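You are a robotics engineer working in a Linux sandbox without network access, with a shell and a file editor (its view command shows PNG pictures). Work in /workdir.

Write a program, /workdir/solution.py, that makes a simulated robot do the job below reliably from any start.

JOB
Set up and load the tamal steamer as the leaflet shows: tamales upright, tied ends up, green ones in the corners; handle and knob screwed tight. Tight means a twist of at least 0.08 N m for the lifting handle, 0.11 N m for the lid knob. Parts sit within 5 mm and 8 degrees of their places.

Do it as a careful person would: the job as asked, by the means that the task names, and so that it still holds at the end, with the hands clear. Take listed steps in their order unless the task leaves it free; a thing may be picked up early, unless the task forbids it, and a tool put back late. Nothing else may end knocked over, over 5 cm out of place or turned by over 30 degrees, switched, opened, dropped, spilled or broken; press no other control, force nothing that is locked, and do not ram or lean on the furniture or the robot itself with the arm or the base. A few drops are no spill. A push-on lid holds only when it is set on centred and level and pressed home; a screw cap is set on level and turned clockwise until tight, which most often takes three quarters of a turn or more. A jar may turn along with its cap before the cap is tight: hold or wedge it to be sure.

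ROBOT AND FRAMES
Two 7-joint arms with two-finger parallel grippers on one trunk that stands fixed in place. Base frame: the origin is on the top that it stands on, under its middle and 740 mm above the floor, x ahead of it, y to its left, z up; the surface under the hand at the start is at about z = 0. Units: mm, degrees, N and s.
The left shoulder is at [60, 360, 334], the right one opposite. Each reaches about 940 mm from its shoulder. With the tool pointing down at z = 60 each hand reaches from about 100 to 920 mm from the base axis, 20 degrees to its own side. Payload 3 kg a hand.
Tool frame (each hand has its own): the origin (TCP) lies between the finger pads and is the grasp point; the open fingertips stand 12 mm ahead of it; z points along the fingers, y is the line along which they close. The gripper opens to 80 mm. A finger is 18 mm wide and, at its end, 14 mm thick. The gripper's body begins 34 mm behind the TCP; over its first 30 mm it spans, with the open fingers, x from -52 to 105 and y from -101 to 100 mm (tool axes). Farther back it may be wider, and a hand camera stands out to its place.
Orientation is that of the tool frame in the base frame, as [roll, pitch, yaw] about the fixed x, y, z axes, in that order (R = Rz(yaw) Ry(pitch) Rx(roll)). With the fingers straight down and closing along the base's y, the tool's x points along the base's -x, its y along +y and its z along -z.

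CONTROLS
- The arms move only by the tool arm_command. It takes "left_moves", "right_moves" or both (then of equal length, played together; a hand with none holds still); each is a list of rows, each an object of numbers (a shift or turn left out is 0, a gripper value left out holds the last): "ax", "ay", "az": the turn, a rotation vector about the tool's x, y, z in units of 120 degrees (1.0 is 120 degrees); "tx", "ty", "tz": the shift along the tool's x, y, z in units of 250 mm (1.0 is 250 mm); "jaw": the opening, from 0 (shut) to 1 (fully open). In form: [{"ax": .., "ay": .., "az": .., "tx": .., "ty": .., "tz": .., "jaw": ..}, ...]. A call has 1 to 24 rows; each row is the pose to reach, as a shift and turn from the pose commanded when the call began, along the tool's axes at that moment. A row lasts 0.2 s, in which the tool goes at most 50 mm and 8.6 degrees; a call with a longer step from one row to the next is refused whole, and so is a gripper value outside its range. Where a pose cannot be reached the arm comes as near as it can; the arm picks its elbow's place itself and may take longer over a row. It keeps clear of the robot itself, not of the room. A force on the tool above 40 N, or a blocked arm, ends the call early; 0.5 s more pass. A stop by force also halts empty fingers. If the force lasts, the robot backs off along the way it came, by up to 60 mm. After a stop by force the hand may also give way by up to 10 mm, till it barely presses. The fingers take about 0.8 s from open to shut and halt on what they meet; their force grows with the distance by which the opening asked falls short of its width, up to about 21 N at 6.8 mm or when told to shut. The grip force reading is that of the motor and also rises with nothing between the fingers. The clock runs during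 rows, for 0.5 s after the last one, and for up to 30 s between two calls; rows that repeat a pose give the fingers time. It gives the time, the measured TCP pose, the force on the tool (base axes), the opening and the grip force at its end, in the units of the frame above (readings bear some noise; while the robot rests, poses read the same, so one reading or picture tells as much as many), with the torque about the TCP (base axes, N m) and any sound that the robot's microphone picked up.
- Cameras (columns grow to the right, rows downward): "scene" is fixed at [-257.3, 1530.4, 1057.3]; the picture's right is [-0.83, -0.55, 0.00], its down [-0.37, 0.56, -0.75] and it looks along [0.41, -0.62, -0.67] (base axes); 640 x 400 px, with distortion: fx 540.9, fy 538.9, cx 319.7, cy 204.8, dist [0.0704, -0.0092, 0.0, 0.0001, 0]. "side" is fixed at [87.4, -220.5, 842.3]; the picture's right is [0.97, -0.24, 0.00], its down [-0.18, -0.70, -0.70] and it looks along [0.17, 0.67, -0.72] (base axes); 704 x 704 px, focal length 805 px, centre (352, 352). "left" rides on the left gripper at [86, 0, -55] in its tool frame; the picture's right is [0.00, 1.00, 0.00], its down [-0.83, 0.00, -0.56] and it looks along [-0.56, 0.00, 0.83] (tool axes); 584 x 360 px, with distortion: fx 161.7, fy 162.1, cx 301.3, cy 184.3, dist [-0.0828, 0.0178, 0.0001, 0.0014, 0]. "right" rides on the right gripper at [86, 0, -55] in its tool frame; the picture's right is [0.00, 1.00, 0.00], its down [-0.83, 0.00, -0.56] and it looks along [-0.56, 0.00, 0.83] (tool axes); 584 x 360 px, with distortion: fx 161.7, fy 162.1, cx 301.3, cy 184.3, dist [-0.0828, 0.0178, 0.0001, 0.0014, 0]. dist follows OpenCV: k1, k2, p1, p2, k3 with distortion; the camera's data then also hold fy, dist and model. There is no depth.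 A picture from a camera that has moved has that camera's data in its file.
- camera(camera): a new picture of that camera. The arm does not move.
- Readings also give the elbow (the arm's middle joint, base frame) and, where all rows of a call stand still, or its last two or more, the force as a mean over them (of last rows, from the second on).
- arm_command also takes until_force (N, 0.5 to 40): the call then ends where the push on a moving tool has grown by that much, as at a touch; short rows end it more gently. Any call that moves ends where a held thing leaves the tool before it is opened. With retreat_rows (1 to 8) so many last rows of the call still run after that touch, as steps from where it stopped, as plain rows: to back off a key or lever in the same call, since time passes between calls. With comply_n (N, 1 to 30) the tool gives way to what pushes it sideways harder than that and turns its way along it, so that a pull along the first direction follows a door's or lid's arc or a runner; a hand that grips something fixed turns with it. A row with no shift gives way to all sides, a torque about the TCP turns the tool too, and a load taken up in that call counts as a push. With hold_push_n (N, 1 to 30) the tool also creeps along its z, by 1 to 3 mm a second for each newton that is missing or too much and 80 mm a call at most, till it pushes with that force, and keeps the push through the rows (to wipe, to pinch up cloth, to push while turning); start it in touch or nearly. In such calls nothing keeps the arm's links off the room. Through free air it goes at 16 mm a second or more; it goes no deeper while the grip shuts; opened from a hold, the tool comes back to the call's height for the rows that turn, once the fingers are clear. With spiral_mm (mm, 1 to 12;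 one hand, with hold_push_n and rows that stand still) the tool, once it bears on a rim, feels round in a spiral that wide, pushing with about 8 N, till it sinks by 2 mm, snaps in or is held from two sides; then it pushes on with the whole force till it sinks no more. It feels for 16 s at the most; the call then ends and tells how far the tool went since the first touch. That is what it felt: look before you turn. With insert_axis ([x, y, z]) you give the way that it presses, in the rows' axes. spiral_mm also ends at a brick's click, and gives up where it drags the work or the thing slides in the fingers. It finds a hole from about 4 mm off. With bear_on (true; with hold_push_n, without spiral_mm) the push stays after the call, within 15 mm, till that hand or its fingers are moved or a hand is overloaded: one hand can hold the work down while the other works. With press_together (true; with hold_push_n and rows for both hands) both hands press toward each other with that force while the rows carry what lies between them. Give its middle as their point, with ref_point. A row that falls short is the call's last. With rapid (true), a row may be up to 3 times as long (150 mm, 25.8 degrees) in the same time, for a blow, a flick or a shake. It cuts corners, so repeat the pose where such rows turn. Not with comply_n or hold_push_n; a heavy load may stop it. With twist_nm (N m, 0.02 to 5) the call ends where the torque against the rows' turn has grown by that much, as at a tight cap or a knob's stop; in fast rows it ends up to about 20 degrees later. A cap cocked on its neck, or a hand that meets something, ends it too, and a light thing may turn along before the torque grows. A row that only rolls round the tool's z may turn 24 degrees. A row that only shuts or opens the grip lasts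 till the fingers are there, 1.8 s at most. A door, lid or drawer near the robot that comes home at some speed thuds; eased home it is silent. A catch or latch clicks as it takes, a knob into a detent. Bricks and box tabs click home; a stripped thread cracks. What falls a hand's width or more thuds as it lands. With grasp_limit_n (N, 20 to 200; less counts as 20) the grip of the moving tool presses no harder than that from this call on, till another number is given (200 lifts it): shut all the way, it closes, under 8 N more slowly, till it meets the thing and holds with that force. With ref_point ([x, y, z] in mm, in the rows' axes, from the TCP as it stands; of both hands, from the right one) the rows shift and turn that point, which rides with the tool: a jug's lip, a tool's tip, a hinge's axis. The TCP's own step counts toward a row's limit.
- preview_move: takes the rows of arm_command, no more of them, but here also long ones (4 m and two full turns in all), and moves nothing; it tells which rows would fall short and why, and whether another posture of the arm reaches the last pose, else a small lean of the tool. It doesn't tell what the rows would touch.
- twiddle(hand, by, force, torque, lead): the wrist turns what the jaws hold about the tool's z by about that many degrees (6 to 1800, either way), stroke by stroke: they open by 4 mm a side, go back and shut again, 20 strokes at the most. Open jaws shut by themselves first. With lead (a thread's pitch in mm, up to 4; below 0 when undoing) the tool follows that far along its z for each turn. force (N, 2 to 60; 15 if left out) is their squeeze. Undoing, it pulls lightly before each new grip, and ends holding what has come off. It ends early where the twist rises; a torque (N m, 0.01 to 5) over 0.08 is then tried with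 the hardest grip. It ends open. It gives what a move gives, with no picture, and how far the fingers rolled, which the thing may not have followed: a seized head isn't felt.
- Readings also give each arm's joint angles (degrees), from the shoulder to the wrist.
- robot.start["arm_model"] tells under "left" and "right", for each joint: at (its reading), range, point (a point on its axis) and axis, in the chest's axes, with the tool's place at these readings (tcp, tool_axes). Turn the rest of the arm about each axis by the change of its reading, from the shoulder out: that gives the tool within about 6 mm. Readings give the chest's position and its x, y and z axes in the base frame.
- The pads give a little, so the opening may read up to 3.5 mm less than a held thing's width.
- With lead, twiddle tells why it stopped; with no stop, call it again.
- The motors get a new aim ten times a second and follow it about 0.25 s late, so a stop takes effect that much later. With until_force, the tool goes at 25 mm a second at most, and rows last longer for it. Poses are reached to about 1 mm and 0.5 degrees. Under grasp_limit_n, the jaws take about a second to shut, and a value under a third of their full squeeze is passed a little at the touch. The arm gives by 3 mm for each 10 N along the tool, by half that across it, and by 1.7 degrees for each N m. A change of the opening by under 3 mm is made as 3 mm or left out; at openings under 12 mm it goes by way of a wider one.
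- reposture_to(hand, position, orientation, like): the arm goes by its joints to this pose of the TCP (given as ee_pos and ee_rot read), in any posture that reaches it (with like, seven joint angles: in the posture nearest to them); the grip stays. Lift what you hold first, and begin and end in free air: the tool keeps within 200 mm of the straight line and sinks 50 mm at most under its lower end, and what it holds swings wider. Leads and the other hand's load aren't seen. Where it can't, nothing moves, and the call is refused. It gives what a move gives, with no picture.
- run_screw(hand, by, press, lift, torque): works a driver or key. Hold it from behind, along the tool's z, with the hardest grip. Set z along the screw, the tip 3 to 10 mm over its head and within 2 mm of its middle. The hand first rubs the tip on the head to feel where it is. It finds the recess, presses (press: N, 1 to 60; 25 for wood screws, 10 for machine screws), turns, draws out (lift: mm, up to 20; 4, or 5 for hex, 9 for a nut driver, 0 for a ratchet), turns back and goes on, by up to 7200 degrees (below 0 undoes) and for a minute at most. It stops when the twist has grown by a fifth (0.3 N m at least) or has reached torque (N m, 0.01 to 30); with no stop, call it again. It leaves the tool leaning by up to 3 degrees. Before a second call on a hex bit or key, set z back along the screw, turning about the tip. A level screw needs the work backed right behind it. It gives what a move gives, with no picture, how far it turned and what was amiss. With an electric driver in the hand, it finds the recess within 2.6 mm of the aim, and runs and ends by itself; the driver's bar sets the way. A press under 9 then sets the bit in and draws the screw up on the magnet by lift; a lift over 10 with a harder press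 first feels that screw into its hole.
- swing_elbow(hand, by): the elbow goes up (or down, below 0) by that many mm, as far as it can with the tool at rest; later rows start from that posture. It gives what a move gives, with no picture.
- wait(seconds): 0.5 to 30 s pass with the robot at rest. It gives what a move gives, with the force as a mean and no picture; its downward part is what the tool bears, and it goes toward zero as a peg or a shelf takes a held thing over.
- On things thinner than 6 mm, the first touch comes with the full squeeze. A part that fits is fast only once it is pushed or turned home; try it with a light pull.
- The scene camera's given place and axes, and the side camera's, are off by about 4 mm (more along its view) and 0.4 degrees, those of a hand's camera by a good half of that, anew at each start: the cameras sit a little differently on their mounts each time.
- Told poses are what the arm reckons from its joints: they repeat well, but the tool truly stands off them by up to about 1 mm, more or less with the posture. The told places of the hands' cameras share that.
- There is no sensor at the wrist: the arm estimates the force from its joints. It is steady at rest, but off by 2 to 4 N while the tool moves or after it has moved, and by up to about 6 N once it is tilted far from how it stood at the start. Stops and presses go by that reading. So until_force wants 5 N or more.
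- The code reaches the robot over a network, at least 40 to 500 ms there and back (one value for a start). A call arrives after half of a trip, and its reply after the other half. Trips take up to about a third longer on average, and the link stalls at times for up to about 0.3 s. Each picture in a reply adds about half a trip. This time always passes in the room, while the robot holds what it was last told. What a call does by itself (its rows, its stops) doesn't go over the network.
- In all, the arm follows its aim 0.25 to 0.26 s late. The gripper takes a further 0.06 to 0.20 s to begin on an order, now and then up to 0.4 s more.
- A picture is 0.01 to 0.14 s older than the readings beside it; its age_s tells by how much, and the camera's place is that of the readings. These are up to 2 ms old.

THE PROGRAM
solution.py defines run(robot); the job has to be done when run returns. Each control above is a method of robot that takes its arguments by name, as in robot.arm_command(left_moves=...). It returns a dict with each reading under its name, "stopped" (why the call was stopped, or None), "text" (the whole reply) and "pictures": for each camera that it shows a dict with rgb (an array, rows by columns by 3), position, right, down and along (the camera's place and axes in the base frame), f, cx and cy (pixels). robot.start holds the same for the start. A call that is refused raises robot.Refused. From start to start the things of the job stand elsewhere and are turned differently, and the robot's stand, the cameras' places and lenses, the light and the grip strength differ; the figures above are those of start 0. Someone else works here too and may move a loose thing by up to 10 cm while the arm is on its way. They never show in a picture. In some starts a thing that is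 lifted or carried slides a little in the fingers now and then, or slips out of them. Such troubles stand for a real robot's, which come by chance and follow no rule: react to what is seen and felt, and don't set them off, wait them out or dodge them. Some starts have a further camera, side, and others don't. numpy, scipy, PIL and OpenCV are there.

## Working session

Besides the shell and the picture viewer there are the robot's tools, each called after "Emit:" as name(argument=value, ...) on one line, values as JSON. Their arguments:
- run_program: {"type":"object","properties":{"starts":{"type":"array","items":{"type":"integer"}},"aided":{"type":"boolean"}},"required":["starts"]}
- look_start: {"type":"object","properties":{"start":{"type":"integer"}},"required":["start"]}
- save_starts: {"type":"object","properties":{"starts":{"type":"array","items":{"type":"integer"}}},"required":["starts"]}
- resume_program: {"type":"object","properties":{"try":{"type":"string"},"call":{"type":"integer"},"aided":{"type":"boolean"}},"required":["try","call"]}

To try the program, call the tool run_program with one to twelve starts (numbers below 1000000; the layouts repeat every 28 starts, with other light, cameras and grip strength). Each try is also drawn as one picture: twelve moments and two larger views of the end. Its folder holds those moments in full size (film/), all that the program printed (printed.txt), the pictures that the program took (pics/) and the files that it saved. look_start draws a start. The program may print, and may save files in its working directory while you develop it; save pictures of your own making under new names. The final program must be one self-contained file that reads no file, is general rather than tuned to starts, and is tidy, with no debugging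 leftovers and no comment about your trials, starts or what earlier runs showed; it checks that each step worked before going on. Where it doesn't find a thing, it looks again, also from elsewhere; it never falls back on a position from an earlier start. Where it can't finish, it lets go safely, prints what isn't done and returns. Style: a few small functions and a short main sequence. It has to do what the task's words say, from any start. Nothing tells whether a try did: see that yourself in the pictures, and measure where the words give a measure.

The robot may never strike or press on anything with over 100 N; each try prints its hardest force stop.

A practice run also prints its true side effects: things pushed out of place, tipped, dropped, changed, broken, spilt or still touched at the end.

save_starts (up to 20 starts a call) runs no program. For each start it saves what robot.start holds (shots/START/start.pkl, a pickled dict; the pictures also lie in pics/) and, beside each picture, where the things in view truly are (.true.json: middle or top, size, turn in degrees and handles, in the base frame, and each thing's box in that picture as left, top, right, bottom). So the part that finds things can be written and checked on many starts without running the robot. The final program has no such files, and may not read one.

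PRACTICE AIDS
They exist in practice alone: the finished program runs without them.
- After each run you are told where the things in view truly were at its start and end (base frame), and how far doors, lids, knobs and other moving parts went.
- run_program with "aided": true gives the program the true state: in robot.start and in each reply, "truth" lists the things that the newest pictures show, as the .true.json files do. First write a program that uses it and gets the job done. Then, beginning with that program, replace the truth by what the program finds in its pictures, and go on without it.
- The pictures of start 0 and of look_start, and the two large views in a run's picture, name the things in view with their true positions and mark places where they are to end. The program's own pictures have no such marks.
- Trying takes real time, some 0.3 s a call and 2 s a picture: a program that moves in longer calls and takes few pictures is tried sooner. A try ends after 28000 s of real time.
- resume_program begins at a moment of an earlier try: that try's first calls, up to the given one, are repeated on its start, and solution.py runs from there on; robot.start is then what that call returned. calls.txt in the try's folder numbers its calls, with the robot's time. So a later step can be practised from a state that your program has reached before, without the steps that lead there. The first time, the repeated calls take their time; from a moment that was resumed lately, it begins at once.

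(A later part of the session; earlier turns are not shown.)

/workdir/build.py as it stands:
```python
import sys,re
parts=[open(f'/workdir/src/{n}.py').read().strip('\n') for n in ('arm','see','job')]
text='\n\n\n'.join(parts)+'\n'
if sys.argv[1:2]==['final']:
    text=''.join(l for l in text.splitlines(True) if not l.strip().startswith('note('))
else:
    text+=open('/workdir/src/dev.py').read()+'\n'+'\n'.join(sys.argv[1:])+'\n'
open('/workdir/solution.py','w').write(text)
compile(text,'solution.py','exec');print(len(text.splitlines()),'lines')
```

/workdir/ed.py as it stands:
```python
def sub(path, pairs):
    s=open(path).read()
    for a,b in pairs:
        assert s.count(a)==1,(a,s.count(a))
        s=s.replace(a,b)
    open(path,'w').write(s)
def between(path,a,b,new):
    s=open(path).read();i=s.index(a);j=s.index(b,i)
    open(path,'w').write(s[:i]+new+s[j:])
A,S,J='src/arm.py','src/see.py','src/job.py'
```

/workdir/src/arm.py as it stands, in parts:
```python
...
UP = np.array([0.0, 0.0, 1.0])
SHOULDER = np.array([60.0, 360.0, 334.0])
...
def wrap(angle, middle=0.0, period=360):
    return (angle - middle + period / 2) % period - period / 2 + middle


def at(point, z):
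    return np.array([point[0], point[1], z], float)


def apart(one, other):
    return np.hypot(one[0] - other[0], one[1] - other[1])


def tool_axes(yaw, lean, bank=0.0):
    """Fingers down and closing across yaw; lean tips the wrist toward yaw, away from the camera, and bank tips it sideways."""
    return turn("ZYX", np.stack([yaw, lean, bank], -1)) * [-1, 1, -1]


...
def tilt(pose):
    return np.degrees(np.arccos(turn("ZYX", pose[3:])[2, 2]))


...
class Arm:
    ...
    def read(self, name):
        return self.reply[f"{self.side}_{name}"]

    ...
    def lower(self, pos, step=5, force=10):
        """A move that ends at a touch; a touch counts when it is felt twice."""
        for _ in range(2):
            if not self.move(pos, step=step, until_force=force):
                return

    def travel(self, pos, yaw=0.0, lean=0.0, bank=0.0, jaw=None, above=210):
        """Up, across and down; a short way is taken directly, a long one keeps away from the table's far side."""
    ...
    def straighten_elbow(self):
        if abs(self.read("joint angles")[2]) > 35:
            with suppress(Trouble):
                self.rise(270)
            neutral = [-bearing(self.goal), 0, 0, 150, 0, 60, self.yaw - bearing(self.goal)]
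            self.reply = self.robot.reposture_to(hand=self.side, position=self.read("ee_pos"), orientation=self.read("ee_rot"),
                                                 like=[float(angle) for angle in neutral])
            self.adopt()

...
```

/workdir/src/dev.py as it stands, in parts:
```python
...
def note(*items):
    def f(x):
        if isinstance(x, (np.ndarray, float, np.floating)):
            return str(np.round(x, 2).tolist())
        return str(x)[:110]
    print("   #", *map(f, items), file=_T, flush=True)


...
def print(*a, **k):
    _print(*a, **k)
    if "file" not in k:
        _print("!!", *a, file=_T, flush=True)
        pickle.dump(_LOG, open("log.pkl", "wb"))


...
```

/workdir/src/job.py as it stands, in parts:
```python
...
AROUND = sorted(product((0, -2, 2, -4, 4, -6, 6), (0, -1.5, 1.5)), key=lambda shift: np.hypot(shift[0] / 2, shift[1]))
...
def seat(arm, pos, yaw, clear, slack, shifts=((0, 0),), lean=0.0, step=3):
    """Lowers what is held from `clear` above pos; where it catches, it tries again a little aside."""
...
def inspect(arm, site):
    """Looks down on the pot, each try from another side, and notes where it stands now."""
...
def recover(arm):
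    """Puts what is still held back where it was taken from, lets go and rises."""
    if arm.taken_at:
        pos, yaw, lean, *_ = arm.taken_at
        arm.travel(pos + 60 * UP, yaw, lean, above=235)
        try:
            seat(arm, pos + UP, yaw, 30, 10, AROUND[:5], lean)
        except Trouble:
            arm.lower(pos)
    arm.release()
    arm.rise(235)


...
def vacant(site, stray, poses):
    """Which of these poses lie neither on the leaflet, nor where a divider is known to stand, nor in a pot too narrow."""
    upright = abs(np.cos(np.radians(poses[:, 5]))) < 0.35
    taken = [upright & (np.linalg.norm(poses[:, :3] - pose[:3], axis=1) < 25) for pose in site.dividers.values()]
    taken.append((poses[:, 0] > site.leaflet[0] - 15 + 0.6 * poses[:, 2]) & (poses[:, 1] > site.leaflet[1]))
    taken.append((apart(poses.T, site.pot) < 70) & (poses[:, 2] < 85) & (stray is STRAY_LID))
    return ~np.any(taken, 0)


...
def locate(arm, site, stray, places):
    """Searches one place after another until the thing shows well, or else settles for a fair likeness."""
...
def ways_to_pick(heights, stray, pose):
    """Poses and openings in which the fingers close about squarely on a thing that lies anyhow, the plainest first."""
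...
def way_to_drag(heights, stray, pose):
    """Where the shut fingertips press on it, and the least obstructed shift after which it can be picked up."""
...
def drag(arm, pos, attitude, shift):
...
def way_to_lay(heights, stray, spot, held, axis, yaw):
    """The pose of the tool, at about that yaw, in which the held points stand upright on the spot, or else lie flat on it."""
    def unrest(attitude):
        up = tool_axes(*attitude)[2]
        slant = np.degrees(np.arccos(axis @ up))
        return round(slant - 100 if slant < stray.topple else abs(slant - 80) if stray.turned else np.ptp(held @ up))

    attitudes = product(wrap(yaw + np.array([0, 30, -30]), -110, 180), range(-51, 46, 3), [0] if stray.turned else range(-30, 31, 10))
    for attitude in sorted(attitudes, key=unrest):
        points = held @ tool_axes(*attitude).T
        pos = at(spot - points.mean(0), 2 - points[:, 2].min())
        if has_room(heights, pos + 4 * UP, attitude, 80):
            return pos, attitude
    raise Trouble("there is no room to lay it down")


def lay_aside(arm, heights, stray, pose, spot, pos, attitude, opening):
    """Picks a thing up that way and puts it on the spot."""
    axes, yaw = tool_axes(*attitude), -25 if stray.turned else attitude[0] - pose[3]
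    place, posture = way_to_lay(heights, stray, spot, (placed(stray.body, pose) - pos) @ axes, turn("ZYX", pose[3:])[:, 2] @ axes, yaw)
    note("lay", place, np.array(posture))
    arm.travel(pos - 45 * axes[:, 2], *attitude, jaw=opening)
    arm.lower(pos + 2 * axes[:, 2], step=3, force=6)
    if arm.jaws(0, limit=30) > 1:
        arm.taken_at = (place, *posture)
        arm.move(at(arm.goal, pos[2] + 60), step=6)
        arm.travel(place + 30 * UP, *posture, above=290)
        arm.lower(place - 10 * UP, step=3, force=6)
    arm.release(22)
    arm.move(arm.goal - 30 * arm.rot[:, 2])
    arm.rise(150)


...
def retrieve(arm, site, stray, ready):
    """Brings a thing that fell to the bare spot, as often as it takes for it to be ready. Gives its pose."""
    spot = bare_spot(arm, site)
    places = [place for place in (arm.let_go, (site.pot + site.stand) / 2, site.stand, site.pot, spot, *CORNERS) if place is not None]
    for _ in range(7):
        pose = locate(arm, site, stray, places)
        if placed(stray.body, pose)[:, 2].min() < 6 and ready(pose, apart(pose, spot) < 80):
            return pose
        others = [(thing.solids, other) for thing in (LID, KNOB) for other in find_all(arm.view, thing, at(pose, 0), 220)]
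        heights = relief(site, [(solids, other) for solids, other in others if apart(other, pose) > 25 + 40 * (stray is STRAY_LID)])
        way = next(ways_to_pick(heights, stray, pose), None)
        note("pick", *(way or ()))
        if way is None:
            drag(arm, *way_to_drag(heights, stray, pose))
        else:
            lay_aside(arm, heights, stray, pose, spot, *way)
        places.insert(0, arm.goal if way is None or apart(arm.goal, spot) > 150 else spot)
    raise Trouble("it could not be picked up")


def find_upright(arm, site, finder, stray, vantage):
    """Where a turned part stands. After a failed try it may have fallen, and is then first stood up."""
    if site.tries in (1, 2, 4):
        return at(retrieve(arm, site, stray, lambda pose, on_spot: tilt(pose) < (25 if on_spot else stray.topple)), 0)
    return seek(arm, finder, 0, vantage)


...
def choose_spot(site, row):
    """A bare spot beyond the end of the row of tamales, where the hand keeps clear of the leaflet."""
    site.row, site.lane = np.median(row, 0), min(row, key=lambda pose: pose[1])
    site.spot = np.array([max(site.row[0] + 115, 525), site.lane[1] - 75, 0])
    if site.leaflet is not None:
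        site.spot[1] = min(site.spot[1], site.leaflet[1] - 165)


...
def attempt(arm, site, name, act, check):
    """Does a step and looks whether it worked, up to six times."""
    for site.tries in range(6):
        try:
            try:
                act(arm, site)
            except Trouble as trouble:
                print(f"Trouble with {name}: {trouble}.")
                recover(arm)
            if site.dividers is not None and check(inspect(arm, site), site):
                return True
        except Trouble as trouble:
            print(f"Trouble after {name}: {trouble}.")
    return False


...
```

```bash
cd /workdir && cp -r src src_058 && cat > e.py <<'EOF'
from ed import *
sub(J, [
('''        pos, yaw, lean, *_ = arm.taken_at
        arm.travel(pos + 60 * UP, yaw, lean, above=235)
        try:
            seat(arm, pos + UP, yaw, 30, 10, AROUND[:5], lean)
        except Trouble:
            arm.lower(pos)
''','''        pos, yaw, lean, *_ = arm.taken_at
        with suppress(Trouble):
            arm.travel(pos + 60 * UP, yaw, lean, above=235)
            seat(arm, pos + UP, yaw, 30, 10, AROUND[:5], lean)
        if arm.taken_at and arm.goal[2] > pos[2] + 11:
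            arm.lower(at(arm.goal, pos[2]))
'''),
('''    taken.append((poses[:, 0] > site.leaflet[0] - 15 + 0.6 * poses[:, 2]) & (poses[:, 1] > site.leaflet[1]))
''','''    if site.leaflet is not None:
        taken.append((poses[:, 0] > site.leaflet[0] - 15 + 0.6 * poses[:, 2]) & (poses[:, 1] > site.leaflet[1]))
'''),
('''    """The pose of the tool, at about that yaw, in which the held points stand upright on the spot, or else lie flat on it."""
    def unrest(attitude):
        up = tool_axes(*attitude)[2]
        slant = np.degrees(np.arccos(axis @ up))
        return round(slant - 100 if slant < stray.topple else abs(slant - 80) if stray.turned else np.ptp(held @ up))

    attitudes = product(wrap(yaw + np.array([0, 30, -30]), -110, 180), range(-51, 46, 3), [0] if stray.turned else range(-30, 31, 10))
    for attitude in sorted(attitudes, key=unrest):
''','''    """The tool's pose in which the held points stand on the spot, or else lie there, a turned part with its head to the robot."""
    def unrest(attitude):
        axes = tool_axes(*attitude)
        slant, away = np.degrees(np.arccos(axes[2] @ axis)), axes[0] @ axis
        return round(slant - 100 if slant < stray.topple else abs(slant - 80) + 9 * away if stray.turned else np.ptp(held @ axes[2]))

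    yaws = (-25, -55, 0, -180) if stray.turned else wrap(yaw + np.array([0, 30, -30]), -110, 180)
    for attitude in sorted(product(yaws, range(-51, 46, 3), [0] if stray.turned else range(-30, 31, 10)), key=unrest):
'''),
('''    axes, yaw = tool_axes(*attitude), -25 if stray.turned else attitude[0] - pose[3]
''','''    axes, yaw = tool_axes(*attitude), attitude[0] - pose[3]
'''),
('''    for _ in range(7):
        pose = locate(arm, site, stray, places)
''','''    before = SHOULDER
    for _ in range(7):
        pose = locate(arm, site, stray, places)
'''),
('''        way = next(ways_to_pick(heights, stray, pose), None)
        note("pick", *(way or ()))
        if way is None:
            drag(arm, *way_to_drag(heights, stray, pose))
        else:
            lay_aside(arm, heights, stray, pose, spot, *way)
        places.insert(0, arm.goal if way is None or apart(arm.goal, spot) > 150 else spot)
''','''        stuck = apart(pose, before) < 15 and apart(pose, spot) > 80
        way, before = None if stuck else next(ways_to_pick(heights, stray, pose), None), SHOULDER if stuck else pose
        note("pick", *(way or ()))
        try:
            drag(arm, *way_to_drag(heights, stray, pose)) if way is None else lay_aside(arm, heights, stray, pose, spot, *way)
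        except Trouble as trouble:
            print(f"Trouble with what fell: {trouble}.")
            recover(arm)
        places.insert(0, arm.goal if way is None or apart(arm.goal, spot) > 150 else spot)
'''),
('''lambda pose, on_spot: tilt(pose) < (25 if on_spot else stray.topple))''','''lambda pose, on_spot: tilt(pose) < (45 if on_spot else 2 * stray.topple - 6))'''),
('''            except Trouble as trouble:
                print(f"Trouble with {name}: {trouble}.")
                recover(arm)
            if site.dividers is not None and check(inspect(arm, site), site):
                return True
        except Trouble as trouble:
''','''            except Exception as trouble:
                print(f"Trouble with {name}: {trouble}.")
                note(traceback.format_exc()[-110:] * (not isinstance(trouble, Trouble)))
                recover(arm)
            if site.dividers is not None and check(inspect(arm, site), site):
                return True
        except Exception as trouble:
'''),
])
sub(A, [
('''            self.reply = self.robot.reposture_to(hand=self.side, position=self.read("ee_pos"), orientation=self.read("ee_rot"),
                                                 like=[float(angle) for angle in neutral])
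''','''            with suppress(self.robot.Refused):
                self.reply = self.robot.reposture_to(hand=self.side, position=self.read("ee_pos"), orientation=self.read("ee_rot"),
                                                     like=[float(angle) for angle in neutral])
''')])
EOF
python3 e.py && python3 build.py
```

```text
1473 lines
```

Emit:
run_program(starts=[100,101,102,103,104,105,106,107,108,109,110,111])

```text
start 100: the program ran to its end; ended at 1722 s after 916 calls; force stops 0; side effects: none; picture: runs/059_start100/film.png
truly, at the start (base frame, mm): tamal steamer pot middle [341.0, 548.0, 49.0], turned -85.0 degrees; steaming rack middle [209.0, 956.0, 25.0], turned -89.0 degrees; silver divider middle [340.0, 734.0, 33.0], turned 0.0 degrees; red divider middle [340.0, 802.0, 33.0], turned 0.0 degrees; silver divider middle [340.0, 700.0, 33.0], turned 0.0 degrees; red divider middle [340.0, 768.0, 33.0], turned 0.0 degrees; banana-leaf tamal middle [355.0, 368.0, 28.0], turned -81.0 degrees; banana-leaf tamal middle [368.0, 304.0, 28.0], turned -76.0 degrees; banana-leaf tamal middle [384.0, 233.0, 28.0], turned -79.0 degrees; banana-leaf tamal middle [397.0, 169.0, 28.0], turned -74.0 degrees; corn-husk tamal middle [222.0, 345.0, 28.0], turned -75.0 degrees; corn-husk tamal middle [237.0, 272.0, 28.0], turned -80.0 degrees; corn-husk tamal middle [251.0, 206.0, 28.0], turned -77.0 degrees; corn-husk tamal middle [267.0, 133.0, 28.0], turned -82.0 degrees; domed steamer lid middle [494.0, 956.0, 34.0], turned -108.0 degrees; lifting handle middle [195.0, 780.0, 39.0], turned -90.0 degrees
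truly, at the end (base frame, mm): tamal steamer pot middle [341.0, 547.0, 49.0], turned -85.0 degrees; silver divider middle [318.0, 545.0, 51.0], turned 95.0 degrees; red divider middle [339.0, 571.0, 51.0], turned 5.0 degrees; silver divider middle [365.0, 549.0, 51.0], turned 95.0 degrees; red divider middle [343.0, 523.0, 51.0], turned 5.0 degrees; banana-leaf tamal middle [389.0, 505.0, 73.0], turned -86.0 degrees; banana-leaf tamal middle [300.0, 495.0, 73.0], turned -84.0 degrees; banana-leaf tamal middle [381.0, 596.0, 73.0], turned -86.0 degrees; banana-leaf tamal middle [291.0, 588.0, 73.0], turned -85.0 degrees; corn-husk tamal middle [388.0, 550.0, 73.0], turned -85.0 degrees; corn-husk tamal middle [345.0, 497.0, 73.0], turned 5.0 degrees; corn-husk tamal middle [337.0, 594.0, 73.0], turned 5.0 degrees; corn-husk tamal middle [291.0, 543.0, 73.0], turned -85.0 degrees; domed steamer lid middle [341.0, 546.0, 128.0], turned -106.0 degrees; lid knob middle [342.0, 547.0, 167.0], turned -159.0 degrees; leaflet middle [634.0, 542.0, 133.0], turned -87.0 degrees
Trouble with a silver divider: it slipped out of the fingers.
Trouble with a silver divider: it slipped out of the fingers.
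Trouble with a red divider: it slipped out of the fingers.
Trouble with a green tamal: it slipped out of the fingers.
Trouble with a corn tamal: it slipped out of the fingers.
Trouble with the lid: it slipped out of the fingers.
The steamer is set up and loaded.

start 101: the program ran to its end; ended at 1143 s after 642 calls; force stops 0; side effects: none; picture: runs/059_start101/film.png
truly, at the start (base frame, mm): tamal steamer pot middle [338.0, 531.0, 49.0], turned -94.0 degrees; steaming rack middle [228.0, 933.0, 25.0], turned -108.0 degrees; silver divider middle [340.0, 734.0, 33.0], turned 0.0 degrees; red divider middle [340.0, 802.0, 33.0], turned 0.0 degrees; silver divider middle [340.0, 700.0, 33.0], turned 0.0 degrees; red divider middle [340.0, 768.0, 33.0], turned 0.0 degrees; banana-leaf tamal middle [406.0, 342.0, 28.0], turned -98.0 degrees; banana-leaf tamal middle [400.0, 277.0, 28.0], turned -93.0 degrees; banana-leaf tamal middle [394.0, 205.0, 28.0], turned -96.0 degrees; banana-leaf tamal middle [389.0, 139.0, 28.0], turned -91.0 degrees; corn-husk tamal middle [272.0, 359.0, 28.0], turned -92.0 degrees; corn-husk tamal middle [266.0, 285.0, 28.0], turned -97.0 degrees; corn-husk tamal middle [260.0, 218.0, 28.0], turned -94.0 degrees; corn-husk tamal middle [254.0, 144.0, 28.0], turned -99.0 degrees; domed steamer lid middle [473.0, 950.0, 34.0], turned -80.0 degrees; lifting handle middle [195.0, 780.0, 39.0], turned -90.0 degrees
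truly, at the end (base frame, mm): tamal steamer pot middle [338.0, 528.0, 49.0], turned -95.0 degrees; steaming rack middle [338.0, 528.0, 29.0], turned 144.0 degrees; silver divider middle [315.0, 530.0, 51.0], turned 86.0 degrees; red divider middle [340.0, 552.0, 51.0], turned -4.0 degrees; silver divider middle [362.0, 526.0, 51.0], turned 86.0 degrees; red divider middle [337.0, 504.0, 51.0], turned -4.0 degrees; banana-leaf tamal middle [379.0, 479.0, 73.0], turned -95.0 degrees; banana-leaf tamal middle [289.0, 486.0, 73.0], turned -94.0 degrees; banana-leaf tamal middle [387.0, 568.0, 73.0], turned -95.0 degrees; banana-leaf tamal middle [296.0, 575.0, 73.0], turned -95.0 degrees; corn-husk tamal middle [384.0, 523.0, 73.0], turned -94.0 degrees; corn-husk tamal middle [334.0, 478.0, 73.0], turned -4.0 degrees; corn-husk tamal middle [342.0, 574.0, 73.0], turned -4.0 degrees; corn-husk tamal middle [289.0, 531.0, 73.0], turned -94.0 degrees; domed steamer lid middle [339.0, 528.0, 124.0], turned -98.0 degrees; lifting handle middle [338.0, 528.0, 81.0], turned -166.0 degrees
The steamer is set up and loaded.

start 102: the program ran to its end; ended at 1266 s after 729 calls; force stops 0; side effects: none; picture: runs/059_start102/film.png
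truly, at the start (base frame, mm): tamal steamer pot middle [306.0, 556.0, 49.0], turned -82.0 degrees; steaming rack middle [208.0, 915.0, 25.0], turned -101.0 degrees; silver divider middle [340.0, 734.0, 33.0], turned 0.0 degrees; red divider middle [340.0, 802.0, 33.0], turned 0.0 degrees; silver divider middle [340.0, 700.0, 33.0], turned 0.0 degrees; red divider middle [340.0, 768.0, 33.0], turned 0.0 degrees; banana-leaf tamal middle [385.0, 368.0, 28.0], turned -97.0 degrees; banana-leaf tamal middle [380.0, 302.0, 28.0], turned -92.0 degrees; banana-leaf tamal middle [375.0, 230.0, 28.0], turned -95.0 degrees; banana-leaf tamal middle [370.0, 164.0, 28.0], turned -90.0 degrees; corn-husk tamal middle [251.0, 382.0, 28.0], turned -91.0 degrees; corn-husk tamal middle [245.0, 308.0, 28.0], turned -96.0 degrees; corn-husk tamal middle [241.0, 241.0, 28.0], turned -93.0 degrees; corn-husk tamal middle [235.0, 167.0, 28.0], turned -98.0 degrees; domed steamer lid middle [471.0, 937.0, 34.0], turned -94.0 degrees; lifting handle middle [195.0, 780.0, 39.0], turned -90.0 degrees
truly, at the end (base frame, mm): tamal steamer pot middle [306.0, 556.0, 49.0], turned -82.0 degrees; steaming rack middle [307.0, 554.0, 29.0], turned -140.0 degrees; silver divider middle [284.0, 552.0, 51.0], turned 97.0 degrees; red divider middle [304.0, 578.0, 51.0], turned 8.0 degrees; silver divider middle [330.0, 558.0, 51.0], turned 97.0 degrees; red divider middle [310.0, 531.0, 51.0], turned 8.0 degrees; banana-leaf tamal middle [345.0, 606.0, 73.0], turned -82.0 degrees; banana-leaf tamal middle [256.0, 595.0, 73.0], turned -82.0 degrees; corn-husk tamal middle [355.0, 561.0, 73.0], turned -82.0 degrees; corn-husk tamal middle [313.0, 506.0, 73.0], turned 8.0 degrees; corn-husk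 tamal middle [300.0, 602.0, 73.0], turned 8.0 degrees; corn-husk tamal middle [258.0, 548.0, 73.0], turned -82.0 degrees; domed steamer lid middle [307.0, 555.0, 124.0], turned -104.0 degrees; lifting handle middle [307.0, 554.0, 81.0], turned -91.0 degrees; lid knob middle [307.0, 555.0, 162.0], turned -88.0 degrees; leaflet middle [623.0, 566.0, 133.0], turned -91.0 degrees
Trouble with a green tamal: the grip missed.
Trouble with the knob: it does not go into its place.
The steamer is set up and loaded.

start 103: the program ran to its end; ended at 1096 s after 676 calls; force stops 0; side effects: none; picture: runs/059_start103/film.png
truly, at the start (base frame, mm): tamal steamer pot middle [298.0, 583.0, 49.0], turned -85.0 degrees; steaming rack middle [266.0, 979.0, 25.0], turned -94.0 degrees; silver divider middle [340.0, 784.0, 33.0], turned 0.0 degrees; red divider middle [340.0, 852.0, 33.0], turned 0.0 degrees; silver divider middle [340.0, 750.0, 33.0], turned 0.0 degrees; red divider middle [340.0, 818.0, 33.0], turned 0.0 degrees; banana-leaf tamal middle [400.0, 381.0, 28.0], turned -97.0 degrees; banana-leaf tamal middle [396.0, 315.0, 28.0], turned -92.0 degrees; banana-leaf tamal middle [391.0, 243.0, 28.0], turned -95.0 degrees; banana-leaf tamal middle [387.0, 177.0, 28.0], turned -90.0 degrees; corn-husk tamal middle [266.0, 394.0, 28.0], turned -91.0 degrees; corn-husk tamal middle [261.0, 320.0, 28.0], turned -96.0 degrees; corn-husk tamal middle [257.0, 253.0, 28.0], turned -93.0 degrees; corn-husk tamal middle [252.0, 179.0, 28.0], turned -98.0 degrees; domed steamer lid middle [478.0, 1006.0, 34.0], turned -101.0 degrees; lifting handle middle [195.0, 830.0, 39.0], turned -90.0 degrees
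truly, at the end (base frame, mm): tamal steamer pot middle [299.0, 584.0, 49.0], turned -86.0 degrees; steaming rack middle [300.0, 583.0, 29.0], turned -136.0 degrees; silver divider middle [276.0, 581.0, 51.0], turned 95.0 degrees; red divider middle [298.0, 607.0, 51.0], turned 5.0 degrees; silver divider middle [323.0, 585.0, 51.0], turned 95.0 degrees; red divider middle [301.0, 559.0, 51.0], turned 5.0 degrees; banana-leaf tamal middle [351.0, 542.0, 73.0], turned -85.0 degrees; banana-leaf tamal middle [259.0, 532.0, 73.0], turned -86.0 degrees; banana-leaf tamal middle [341.0, 632.0, 73.0], turned -85.0 degrees; banana-leaf tamal middle [251.0, 621.0, 73.0], turned -85.0 degrees; corn-husk tamal middle [349.0, 588.0, 73.0], turned -85.0 degrees; corn-husk tamal middle [304.0, 535.0, 73.0], turned 5.0 degrees; corn-husk tamal middle [296.0, 632.0, 73.0], turned 5.0 degrees; domed steamer lid middle [300.0, 586.0, 124.0], turned -103.0 degrees; lifting handle middle [300.0, 583.0, 81.0], turned -94.0 degrees; lid knob middle [300.0, 586.0, 162.0], turned 54.0 degrees
Trouble with a green tamal: the grip missed.
The steamer is set up and loaded.

start 104: the program ran to its end; ended at 1136 s after 701 calls; force stops 0; side effects: none; picture: runs/059_start104/film.png
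truly, at the start (base frame, mm): tamal steamer pot middle [306.0, 554.0, 49.0], turned -80.0 degrees; steaming rack middle [302.0, 961.0, 25.0], turned -126.0 degrees; silver divider middle [340.0, 734.0, 33.0], turned 0.0 degrees; red divider middle [340.0, 802.0, 33.0], turned 0.0 degrees; silver divider middle [340.0, 700.0, 33.0], turned 0.0 degrees; red divider middle [340.0, 768.0, 33.0], turned 0.0 degrees; banana-leaf tamal middle [376.0, 353.0, 28.0], turned -90.0 degrees; banana-leaf tamal middle [379.0, 287.0, 28.0], turned -85.0 degrees; banana-leaf tamal middle [383.0, 215.0, 28.0], turned -88.0 degrees; banana-leaf tamal middle [387.0, 149.0, 28.0], turned -83.0 degrees; corn-husk tamal middle [241.0, 351.0, 28.0], turned -84.0 degrees; corn-husk tamal middle [245.0, 277.0, 28.0], turned -89.0 degrees; corn-husk tamal middle [249.0, 209.0, 28.0], turned -86.0 degrees; corn-husk tamal middle [253.0, 135.0, 28.0], turned -91.0 degrees; domed steamer lid middle [529.0, 851.0, 34.0], turned -90.0 degrees; lifting handle middle [195.0, 780.0, 39.0], turned -90.0 degrees
truly, at the end (base frame, mm): tamal steamer pot middle [307.0, 554.0, 49.0], turned -80.0 degrees; steaming rack middle [308.0, 553.0, 29.0], turned -171.0 degrees; silver divider middle [284.0, 550.0, 51.0], turned 100.0 degrees; red divider middle [303.0, 576.0, 51.0], turned 10.0 degrees; silver divider middle [331.0, 558.0, 51.0], turned 100.0 degrees; red divider middle [311.0, 530.0, 51.0], turned 10.0 degrees; banana-leaf tamal middle [358.0, 514.0, 73.0], turned -80.0 degrees; banana-leaf tamal middle [267.0, 500.0, 73.0], turned -81.0 degrees; banana-leaf tamal middle [343.0, 603.0, 73.0], turned -81.0 degrees; banana-leaf tamal middle [255.0, 589.0, 73.0], turned -81.0 degrees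; corn-husk tamal middle [352.0, 562.0, 73.0], turned -80.0 degrees; corn-husk tamal middle [315.0, 504.0, 73.0], turned 10.0 degrees; corn-husk tamal middle [299.0, 598.0, 73.0], turned 10.0 degrees; corn-husk tamal middle [259.0, 545.0, 73.0], turned -80.0 degrees; domed steamer lid middle [308.0, 552.0, 124.0], turned -105.0 degrees; lifting handle middle [308.0, 553.0, 81.0], turned -98.0 degrees
Trouble with the knob: it was lost from sight.
The steamer is set up and loaded.

start 105: the program ran to its end; ended at 1430 s after 698 calls; force stops 0; side effects: none; picture: runs/059_start105/film.png
truly, at the start (base frame, mm): tamal steamer pot middle [291.0, 535.0, 49.0], turned -89.0 degrees; steaming rack middle [331.0, 966.0, 25.0], turned -100.0 degrees; silver divider middle [340.0, 734.0, 33.0], turned 0.0 degrees; red divider middle [340.0, 802.0, 33.0], turned 0.0 degrees; silver divider middle [340.0, 700.0, 33.0], turned 0.0 degrees; red divider middle [340.0, 768.0, 33.0], turned 0.0 degrees; banana-leaf tamal middle [402.0, 365.0, 28.0], turned -88.0 degrees; banana-leaf tamal middle [407.0, 300.0, 28.0], turned -83.0 degrees; banana-leaf tamal middle [414.0, 227.0, 28.0], turned -86.0 degrees; banana-leaf tamal middle [419.0, 162.0, 28.0], turned -81.0 degrees; corn-husk tamal middle [267.0, 359.0, 28.0], turned -82.0 degrees; corn-husk tamal middle [273.0, 285.0, 28.0], turned -87.0 degrees; corn-husk tamal middle [279.0, 218.0, 28.0], turned -84.0 degrees; corn-husk tamal middle [285.0, 144.0, 28.0], turned -89.0 degrees; domed steamer lid middle [535.0, 902.0, 34.0], turned -88.0 degrees; lifting handle middle [195.0, 780.0, 39.0], turned -90.0 degrees
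truly, at the end (base frame, mm): tamal steamer pot middle [293.0, 532.0, 49.0], turned -90.0 degrees; steaming rack middle [294.0, 530.0, 29.0], turned -143.0 degrees; silver divider middle [269.0, 530.0, 51.0], turned 91.0 degrees; red divider middle [292.0, 554.0, 51.0], turned 1.0 degrees; silver divider middle [316.0, 531.0, 51.0], turned 91.0 degrees; red divider middle [294.0, 507.0, 51.0], turned 1.0 degrees; banana-leaf tamal middle [339.0, 485.0, 73.0], turned -88.0 degrees; banana-leaf tamal middle [247.0, 484.0, 73.0], turned -90.0 degrees; banana-leaf tamal middle [338.0, 577.0, 73.0], turned -88.0 degrees; banana-leaf tamal middle [245.0, 574.0, 73.0], turned -89.0 degrees; corn-husk tamal middle [294.0, 480.0, 73.0], turned 2.0 degrees; corn-husk tamal middle [291.0, 577.0, 73.0], turned 1.0 degrees; corn-husk tamal middle [244.0, 530.0, 73.0], turned -89.0 degrees; domed steamer lid middle [293.0, 530.0, 124.0], turned -98.0 degrees; lifting handle middle [294.0, 530.0, 81.0], turned -96.0 degrees; lid knob middle [293.0, 530.0, 162.0], turned -100.0 degrees
Trouble with a red divider: it slipped out of the fingers.
Trouble with a corn tamal: it slipped out of the fingers.
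The steamer is set up and loaded.

start 106: the program ran to its end; ended at 1070 s after 627 calls; force stops 0; side effects: pressed on wall left with the arm or base; picture: runs/059_start106/film.png
truly, at the start (base frame, mm): tamal steamer pot middle [286.0, 547.0, 49.0], turned -91.0 degrees; steaming rack middle [195.0, 912.0, 25.0], turned -90.0 degrees; silver divider middle [340.0, 734.0, 33.0], turned 0.0 degrees; red divider middle [340.0, 802.0, 33.0], turned 0.0 degrees; silver divider middle [340.0, 700.0, 33.0], turned 0.0 degrees; red divider middle [340.0, 768.0, 33.0], turned 0.0 degrees; banana-leaf tamal middle [370.0, 386.0, 28.0], turned -92.0 degrees; banana-leaf tamal middle [371.0, 320.0, 28.0], turned -87.0 degrees; banana-leaf tamal middle [372.0, 248.0, 28.0], turned -90.0 degrees; banana-leaf tamal middle [373.0, 182.0, 28.0], turned -85.0 degrees; corn-husk tamal middle [235.0, 389.0, 28.0], turned -86.0 degrees; corn-husk tamal middle [236.0, 315.0, 28.0], turned -91.0 degrees; corn-husk tamal middle [237.0, 248.0, 28.0], turned -88.0 degrees; corn-husk tamal middle [238.0, 173.0, 28.0], turned -93.0 degrees; domed steamer lid middle [453.0, 963.0, 34.0], turned -84.0 degrees; lifting handle middle [195.0, 780.0, 39.0], turned -90.0 degrees
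truly, at the end (base frame, mm): tamal steamer pot middle [286.0, 547.0, 49.0], turned -91.0 degrees; steaming rack middle [286.0, 547.0, 29.0], turned -174.0 degrees; silver divider middle [263.0, 547.0, 51.0], turned 89.0 degrees; red divider middle [288.0, 570.0, 51.0], turned -1.0 degrees; silver divider middle [310.0, 546.0, 51.0], turned 89.0 degrees; red divider middle [287.0, 523.0, 51.0], turned -1.0 degrees; banana-leaf tamal middle [329.0, 501.0, 73.0], turned -91.0 degrees; banana-leaf tamal middle [238.0, 505.0, 73.0], turned -98.0 degrees; banana-leaf tamal middle [330.0, 590.0, 73.0], turned -91.0 degrees; banana-leaf tamal middle [240.0, 594.0, 73.0], turned -91.0 degrees; corn-husk tamal middle [592.0, 133.0, 14.0], turned 87.0 degrees; corn-husk tamal middle [283.0, 499.0, 73.0], turned -1.0 degrees; corn-husk tamal middle [286.0, 593.0, 73.0], turned -1.0 degrees; corn-husk tamal middle [237.0, 548.0, 73.0], turned -91.0 degrees; domed steamer lid middle [453.0, 963.0, 34.0], turned -84.0 degrees; lifting handle middle [286.0, 547.0, 81.0], turned -136.0 degrees
Trouble with a green tamal: it slipped out of the fingers.
Trouble with a corn tamal: it slipped out of the fingers.
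Trouble with a corn tamal: it slipped out of the fingers.
Trouble with a corn tamal: the hand met something on its way.
Trouble with a corn tamal: the hand met something on its way.
Trouble with a corn tamal: the hand met something on its way.
Trouble with a corn tamal: the hand met something on its way.
Not done: a corn tamal, the lid, the knob, tightening the knob

start 107: the program ran to its end; ended at 1303 s after 635 calls; force stops 0; side effects: none; picture: runs/059_start107/film.png
truly, at the start (base frame, mm): tamal steamer pot middle [311.0, 566.0, 49.0], turned -92.0 degrees; steaming rack middle [264.0, 927.0, 25.0], turned -93.0 degrees; silver divider middle [340.0, 734.0, 33.0], turned 0.0 degrees; red divider middle [340.0, 802.0, 33.0], turned 0.0 degrees; silver divider middle [340.0, 700.0, 33.0], turned 0.0 degrees; red divider middle [340.0, 768.0, 33.0], turned 0.0 degrees; banana-leaf tamal middle [421.0, 356.0, 28.0], turned -108.0 degrees; banana-leaf tamal middle [404.0, 293.0, 28.0], turned -103.0 degrees; banana-leaf tamal middle [384.0, 223.0, 28.0], turned -106.0 degrees; banana-leaf tamal middle [367.0, 160.0, 28.0], turned -101.0 degrees; corn-husk tamal middle [292.0, 397.0, 28.0], turned -102.0 degrees; corn-husk tamal middle [272.0, 325.0, 28.0], turned -107.0 degrees; corn-husk tamal middle [255.0, 260.0, 28.0], turned -104.0 degrees; corn-husk tamal middle [235.0, 189.0, 28.0], turned -109.0 degrees; domed steamer lid middle [490.0, 939.0, 34.0], turned -79.0 degrees; lifting handle middle [195.0, 780.0, 39.0], turned -90.0 degrees
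truly, at the end (base frame, mm): tamal steamer pot middle [312.0, 566.0, 49.0], turned -92.0 degrees; steaming rack middle [312.0, 567.0, 29.0], turned -179.0 degrees; silver divider middle [288.0, 567.0, 51.0], turned 88.0 degrees; red divider middle [312.0, 591.0, 51.0], turned -2.0 degrees; silver divider middle [335.0, 566.0, 51.0], turned 88.0 degrees; red divider middle [311.0, 544.0, 51.0], turned -2.0 degrees; banana-leaf tamal middle [355.0, 518.0, 73.0], turned -92.0 degrees; banana-leaf tamal middle [265.0, 521.0, 73.0], turned -91.0 degrees; banana-leaf tamal middle [359.0, 609.0, 73.0], turned -92.0 degrees; banana-leaf tamal middle [268.0, 612.0, 73.0], turned -92.0 degrees; corn-husk tamal middle [359.0, 565.0, 73.0], turned -91.0 degrees; corn-husk tamal middle [263.0, 568.0, 73.0], turned -92.0 degrees; domed steamer lid middle [312.0, 568.0, 124.0], turned -68.0 degrees; lifting handle middle [312.0, 567.0, 81.0], turned -140.0 degrees; lid knob middle [312.0, 568.0, 162.0], turned -74.0 degrees; leaflet middle [643.0, 589.0, 133.0], turned -90.0 degrees
The steamer is set up and loaded.

start 108: the program ran to its end; ended at 1190 s after 730 calls; force stops 0; side effects: none; picture: runs/059_start108/film.png
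truly, at the start (base frame, mm): tamal steamer pot middle [318.0, 559.0, 49.0], turned -93.0 degrees; steaming rack middle [273.0, 947.0, 25.0], turned -83.0 degrees; silver divider middle [340.0, 734.0, 33.0], turned 0.0 degrees; red divider middle [340.0, 802.0, 33.0], turned 0.0 degrees; silver divider middle [340.0, 700.0, 33.0], turned 0.0 degrees; red divider middle [340.0, 768.0, 33.0], turned 0.0 degrees; banana-leaf tamal middle [399.0, 341.0, 28.0], turned -105.0 degrees; banana-leaf tamal middle [384.0, 277.0, 28.0], turned -100.0 degrees; banana-leaf tamal middle [369.0, 206.0, 28.0], turned -103.0 degrees; banana-leaf tamal middle [355.0, 142.0, 28.0], turned -98.0 degrees; corn-husk tamal middle [268.0, 375.0, 28.0], turned -99.0 degrees; corn-husk tamal middle [252.0, 302.0, 28.0], turned -104.0 degrees; corn-husk tamal middle [237.0, 237.0, 28.0], turned -101.0 degrees; corn-husk tamal middle [221.0, 164.0, 28.0], turned -106.0 degrees; domed steamer lid middle [484.0, 932.0, 34.0], turned -90.0 degrees; lifting handle middle [195.0, 780.0, 39.0], turned -90.0 degrees
truly, at the end (base frame, mm): tamal steamer pot middle [318.0, 559.0, 49.0], turned -93.0 degrees; steaming rack middle [318.0, 560.0, 29.0], turned -125.0 degrees; silver divider middle [295.0, 561.0, 51.0], turned 87.0 degrees; red divider middle [320.0, 583.0, 51.0], turned -3.0 degrees; silver divider middle [342.0, 559.0, 51.0], turned 87.0 degrees; red divider middle [316.0, 536.0, 51.0], turned -3.0 degrees; banana-leaf tamal middle [362.0, 511.0, 73.0], turned -93.0 degrees; banana-leaf tamal middle [272.0, 515.0, 73.0], turned -93.0 degrees; banana-leaf tamal middle [367.0, 602.0, 73.0], turned -93.0 degrees; banana-leaf tamal middle [277.0, 606.0, 73.0], turned -93.0 degrees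; corn-husk tamal middle [316.0, 511.0, 73.0], turned -2.0 degrees; corn-husk tamal middle [321.0, 608.0, 73.0], turned -2.0 degrees; corn-husk tamal middle [413.0, 459.0, 14.0], turned 150.0 degrees; corn-husk tamal middle [271.0, 562.0, 73.0], turned -93.0 degrees; domed steamer lid middle [484.0, 932.0, 34.0], turned -90.0 degrees; lifting handle middle [318.0, 560.0, 81.0], turned -96.0 degrees
Trouble with a corn tamal: it slipped out of the fingers.
Trouble with a corn tamal: it slipped out of the fingers.
Trouble with a corn tamal: the grip missed.
Trouble with a corn tamal: the grip missed.
Trouble with a corn tamal: the grip missed.
Trouble with a corn tamal: the grip missed.
Trouble with a corn tamal: the grip missed.
Not done: a corn tamal, the lid, the knob, tightening the knob

start 109: the program ran to its end; ended at 1078 s after 639 calls; force stops 0; side effects: none; picture: runs/059_start109/film.png
truly, at the start (base frame, mm): tamal steamer pot middle [299.0, 566.0, 49.0], turned -94.0 degrees; steaming rack middle [246.0, 970.0, 25.0], turned -81.0 degrees; silver divider middle [340.0, 734.0, 33.0], turned 0.0 degrees; red divider middle [340.0, 802.0, 33.0], turned 0.0 degrees; silver divider middle [340.0, 700.0, 33.0], turned 0.0 degrees; red divider middle [340.0, 768.0, 33.0], turned 0.0 degrees; banana-leaf tamal middle [360.0, 345.0, 28.0], turned -103.0 degrees; banana-leaf tamal middle [349.0, 280.0, 28.0], turned -98.0 degrees; banana-leaf tamal middle [337.0, 208.0, 28.0], turned -101.0 degrees; banana-leaf tamal middle [326.0, 143.0, 28.0], turned -96.0 degrees; corn-husk tamal middle [228.0, 372.0, 28.0], turned -97.0 degrees; corn-husk tamal middle [216.0, 299.0, 28.0], turned -102.0 degrees; corn-husk tamal middle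 [205.0, 232.0, 28.0], turned -99.0 degrees; corn-husk tamal middle [192.0, 159.0, 28.0], turned -104.0 degrees; domed steamer lid middle [513.0, 957.0, 34.0], turned -76.0 degrees; lifting handle middle [195.0, 780.0, 39.0], turned -90.0 degrees
truly, at the end (base frame, mm): tamal steamer pot middle [300.0, 566.0, 49.0], turned -94.0 degrees; steaming rack middle [301.0, 566.0, 29.0], turned -124.0 degrees; silver divider middle [278.0, 568.0, 51.0], turned 86.0 degrees; red divider middle [303.0, 590.0, 51.0], turned -3.0 degrees; silver divider middle [324.0, 565.0, 51.0], turned 86.0 degrees; red divider middle [299.0, 542.0, 51.0], turned -3.0 degrees; banana-leaf tamal middle [345.0, 520.0, 73.0], turned -93.0 degrees; banana-leaf tamal middle [254.0, 524.0, 73.0], turned -93.0 degrees; banana-leaf tamal middle [350.0, 610.0, 73.0], turned -93.0 degrees; banana-leaf tamal middle [259.0, 614.0, 73.0], turned -93.0 degrees; corn-husk tamal middle [349.0, 566.0, 73.0], turned -93.0 degrees; corn-husk tamal middle [297.0, 519.0, 73.0], turned -3.0 degrees; corn-husk tamal middle [303.0, 615.0, 73.0], turned -3.0 degrees; corn-husk tamal middle [253.0, 571.0, 73.0], turned -94.0 degrees; domed steamer lid middle [302.0, 566.0, 124.0], turned -108.0 degrees; lifting handle middle [301.0, 566.0, 81.0], turned -94.0 degrees
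The steamer is set up and loaded.

start 110: the program ran to its end; ended at 1209 s after 672 calls; force stops 0; side effects: none; picture: runs/059_start110/film.png
truly, at the start (base frame, mm): tamal steamer pot middle [304.0, 563.0, 49.0], turned -95.0 degrees; steaming rack middle [240.0, 952.0, 25.0], turned -77.0 degrees; silver divider middle [340.0, 734.0, 33.0], turned 0.0 degrees; red divider middle [340.0, 802.0, 33.0], turned 0.0 degrees; silver divider middle [340.0, 700.0, 33.0], turned 0.0 degrees; red divider middle [340.0, 768.0, 33.0], turned 0.0 degrees; banana-leaf tamal middle [381.0, 369.0, 28.0], turned -89.0 degrees; banana-leaf tamal middle [386.0, 303.0, 28.0], turned -84.0 degrees; banana-leaf tamal middle [391.0, 231.0, 28.0], turned -87.0 degrees; banana-leaf tamal middle [395.0, 165.0, 28.0], turned -82.0 degrees; corn-husk tamal middle [246.0, 364.0, 28.0], turned -83.0 degrees; corn-husk tamal middle [251.0, 290.0, 28.0], turned -88.0 degrees; corn-husk tamal middle [256.0, 223.0, 28.0], turned -85.0 degrees; corn-husk tamal middle [261.0, 149.0, 28.0], turned -90.0 degrees; domed steamer lid middle [476.0, 952.0, 34.0], turned -84.0 degrees; lifting handle middle [195.0, 780.0, 39.0], turned -90.0 degrees
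truly, at the end (base frame, mm): tamal steamer pot middle [306.0, 566.0, 49.0], turned -96.0 degrees; steaming rack middle [306.0, 567.0, 29.0], turned -118.0 degrees; silver divider middle [283.0, 569.0, 51.0], turned 84.0 degrees; red divider middle [308.0, 590.0, 51.0], turned -5.0 degrees; silver divider middle [330.0, 564.0, 51.0], turned 84.0 degrees; red divider middle [304.0, 543.0, 51.0], turned -6.0 degrees; banana-leaf tamal middle [347.0, 516.0, 73.0], turned -96.0 degrees; banana-leaf tamal middle [257.0, 525.0, 73.0], turned -96.0 degrees; banana-leaf tamal middle [356.0, 606.0, 73.0], turned -96.0 degrees; banana-leaf tamal middle [267.0, 614.0, 73.0], turned -96.0 degrees; corn-husk tamal middle [355.0, 562.0, 73.0], turned -96.0 degrees; corn-husk tamal middle [301.0, 519.0, 73.0], turned -6.0 degrees; corn-husk tamal middle [311.0, 614.0, 73.0], turned -6.0 degrees; corn-husk tamal middle [259.0, 573.0, 73.0], turned -96.0 degrees; domed steamer lid middle [306.0, 567.0, 124.0], turned -96.0 degrees; lifting handle middle [306.0, 567.0, 81.0], turned -93.0 degrees
The steamer is set up and loaded.

start 111: the program ran to its end; ended at 1180 s after 670 calls; force stops 0; side effects: none; picture: runs/059_start111/film.png
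truly, at the start (base frame, mm): tamal steamer pot middle [335.0, 550.0, 49.0], turned -91.0 degrees; steaming rack middle [280.0, 959.0, 25.0], turned -112.0 degrees; silver divider middle [340.0, 734.0, 33.0], turned 0.0 degrees; red divider middle [340.0, 802.0, 33.0], turned 0.0 degrees; silver divider middle [340.0, 700.0, 33.0], turned 0.0 degrees; red divider middle [340.0, 768.0, 33.0], turned 0.0 degrees; banana-leaf tamal middle [353.0, 377.0, 28.0], turned -97.0 degrees; banana-leaf tamal middle [348.0, 312.0, 28.0], turned -92.0 degrees; banana-leaf tamal middle [343.0, 239.0, 28.0], turned -95.0 degrees; banana-leaf tamal middle [338.0, 174.0, 28.0], turned -90.0 degrees; corn-husk tamal middle [219.0, 393.0, 28.0], turned -91.0 degrees; corn-husk tamal middle [213.0, 318.0, 28.0], turned -96.0 degrees; corn-husk tamal middle [208.0, 251.0, 28.0], turned -93.0 degrees; corn-husk tamal middle [202.0, 177.0, 28.0], turned -98.0 degrees; domed steamer lid middle [534.0, 882.0, 34.0], turned -89.0 degrees; lifting handle middle [195.0, 780.0, 39.0], turned -90.0 degrees
truly, at the end (base frame, mm): tamal steamer pot middle [336.0, 548.0, 49.0], turned -91.0 degrees; steaming rack middle [336.0, 547.0, 29.0], turned -156.0 degrees; silver divider middle [313.0, 548.0, 51.0], turned 89.0 degrees; red divider middle [337.0, 571.0, 51.0], turned -1.0 degrees; silver divider middle [360.0, 547.0, 51.0], turned 89.0 degrees; red divider middle [335.0, 524.0, 51.0], turned -1.0 degrees; banana-leaf tamal middle [380.0, 499.0, 73.0], turned -91.0 degrees; banana-leaf tamal middle [288.0, 502.0, 73.0], turned -91.0 degrees; banana-leaf tamal middle [382.0, 590.0, 73.0], turned -92.0 degrees; banana-leaf tamal middle [291.0, 594.0, 73.0], turned -92.0 degrees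; corn-husk tamal middle [383.0, 547.0, 73.0], turned -91.0 degrees; corn-husk tamal middle [335.0, 499.0, 73.0], turned -1.0 degrees; corn-husk tamal middle [337.0, 595.0, 73.0], turned -1.0 degrees; corn-husk tamal middle [287.0, 548.0, 73.0], turned -91.0 degrees; domed steamer lid middle [336.0, 548.0, 124.0], turned -107.0 degrees; lifting handle middle [336.0, 547.0, 81.0], turned -101.0 degrees
Trouble with a green tamal: the grip missed.
The steamer is set up and loaded.
```

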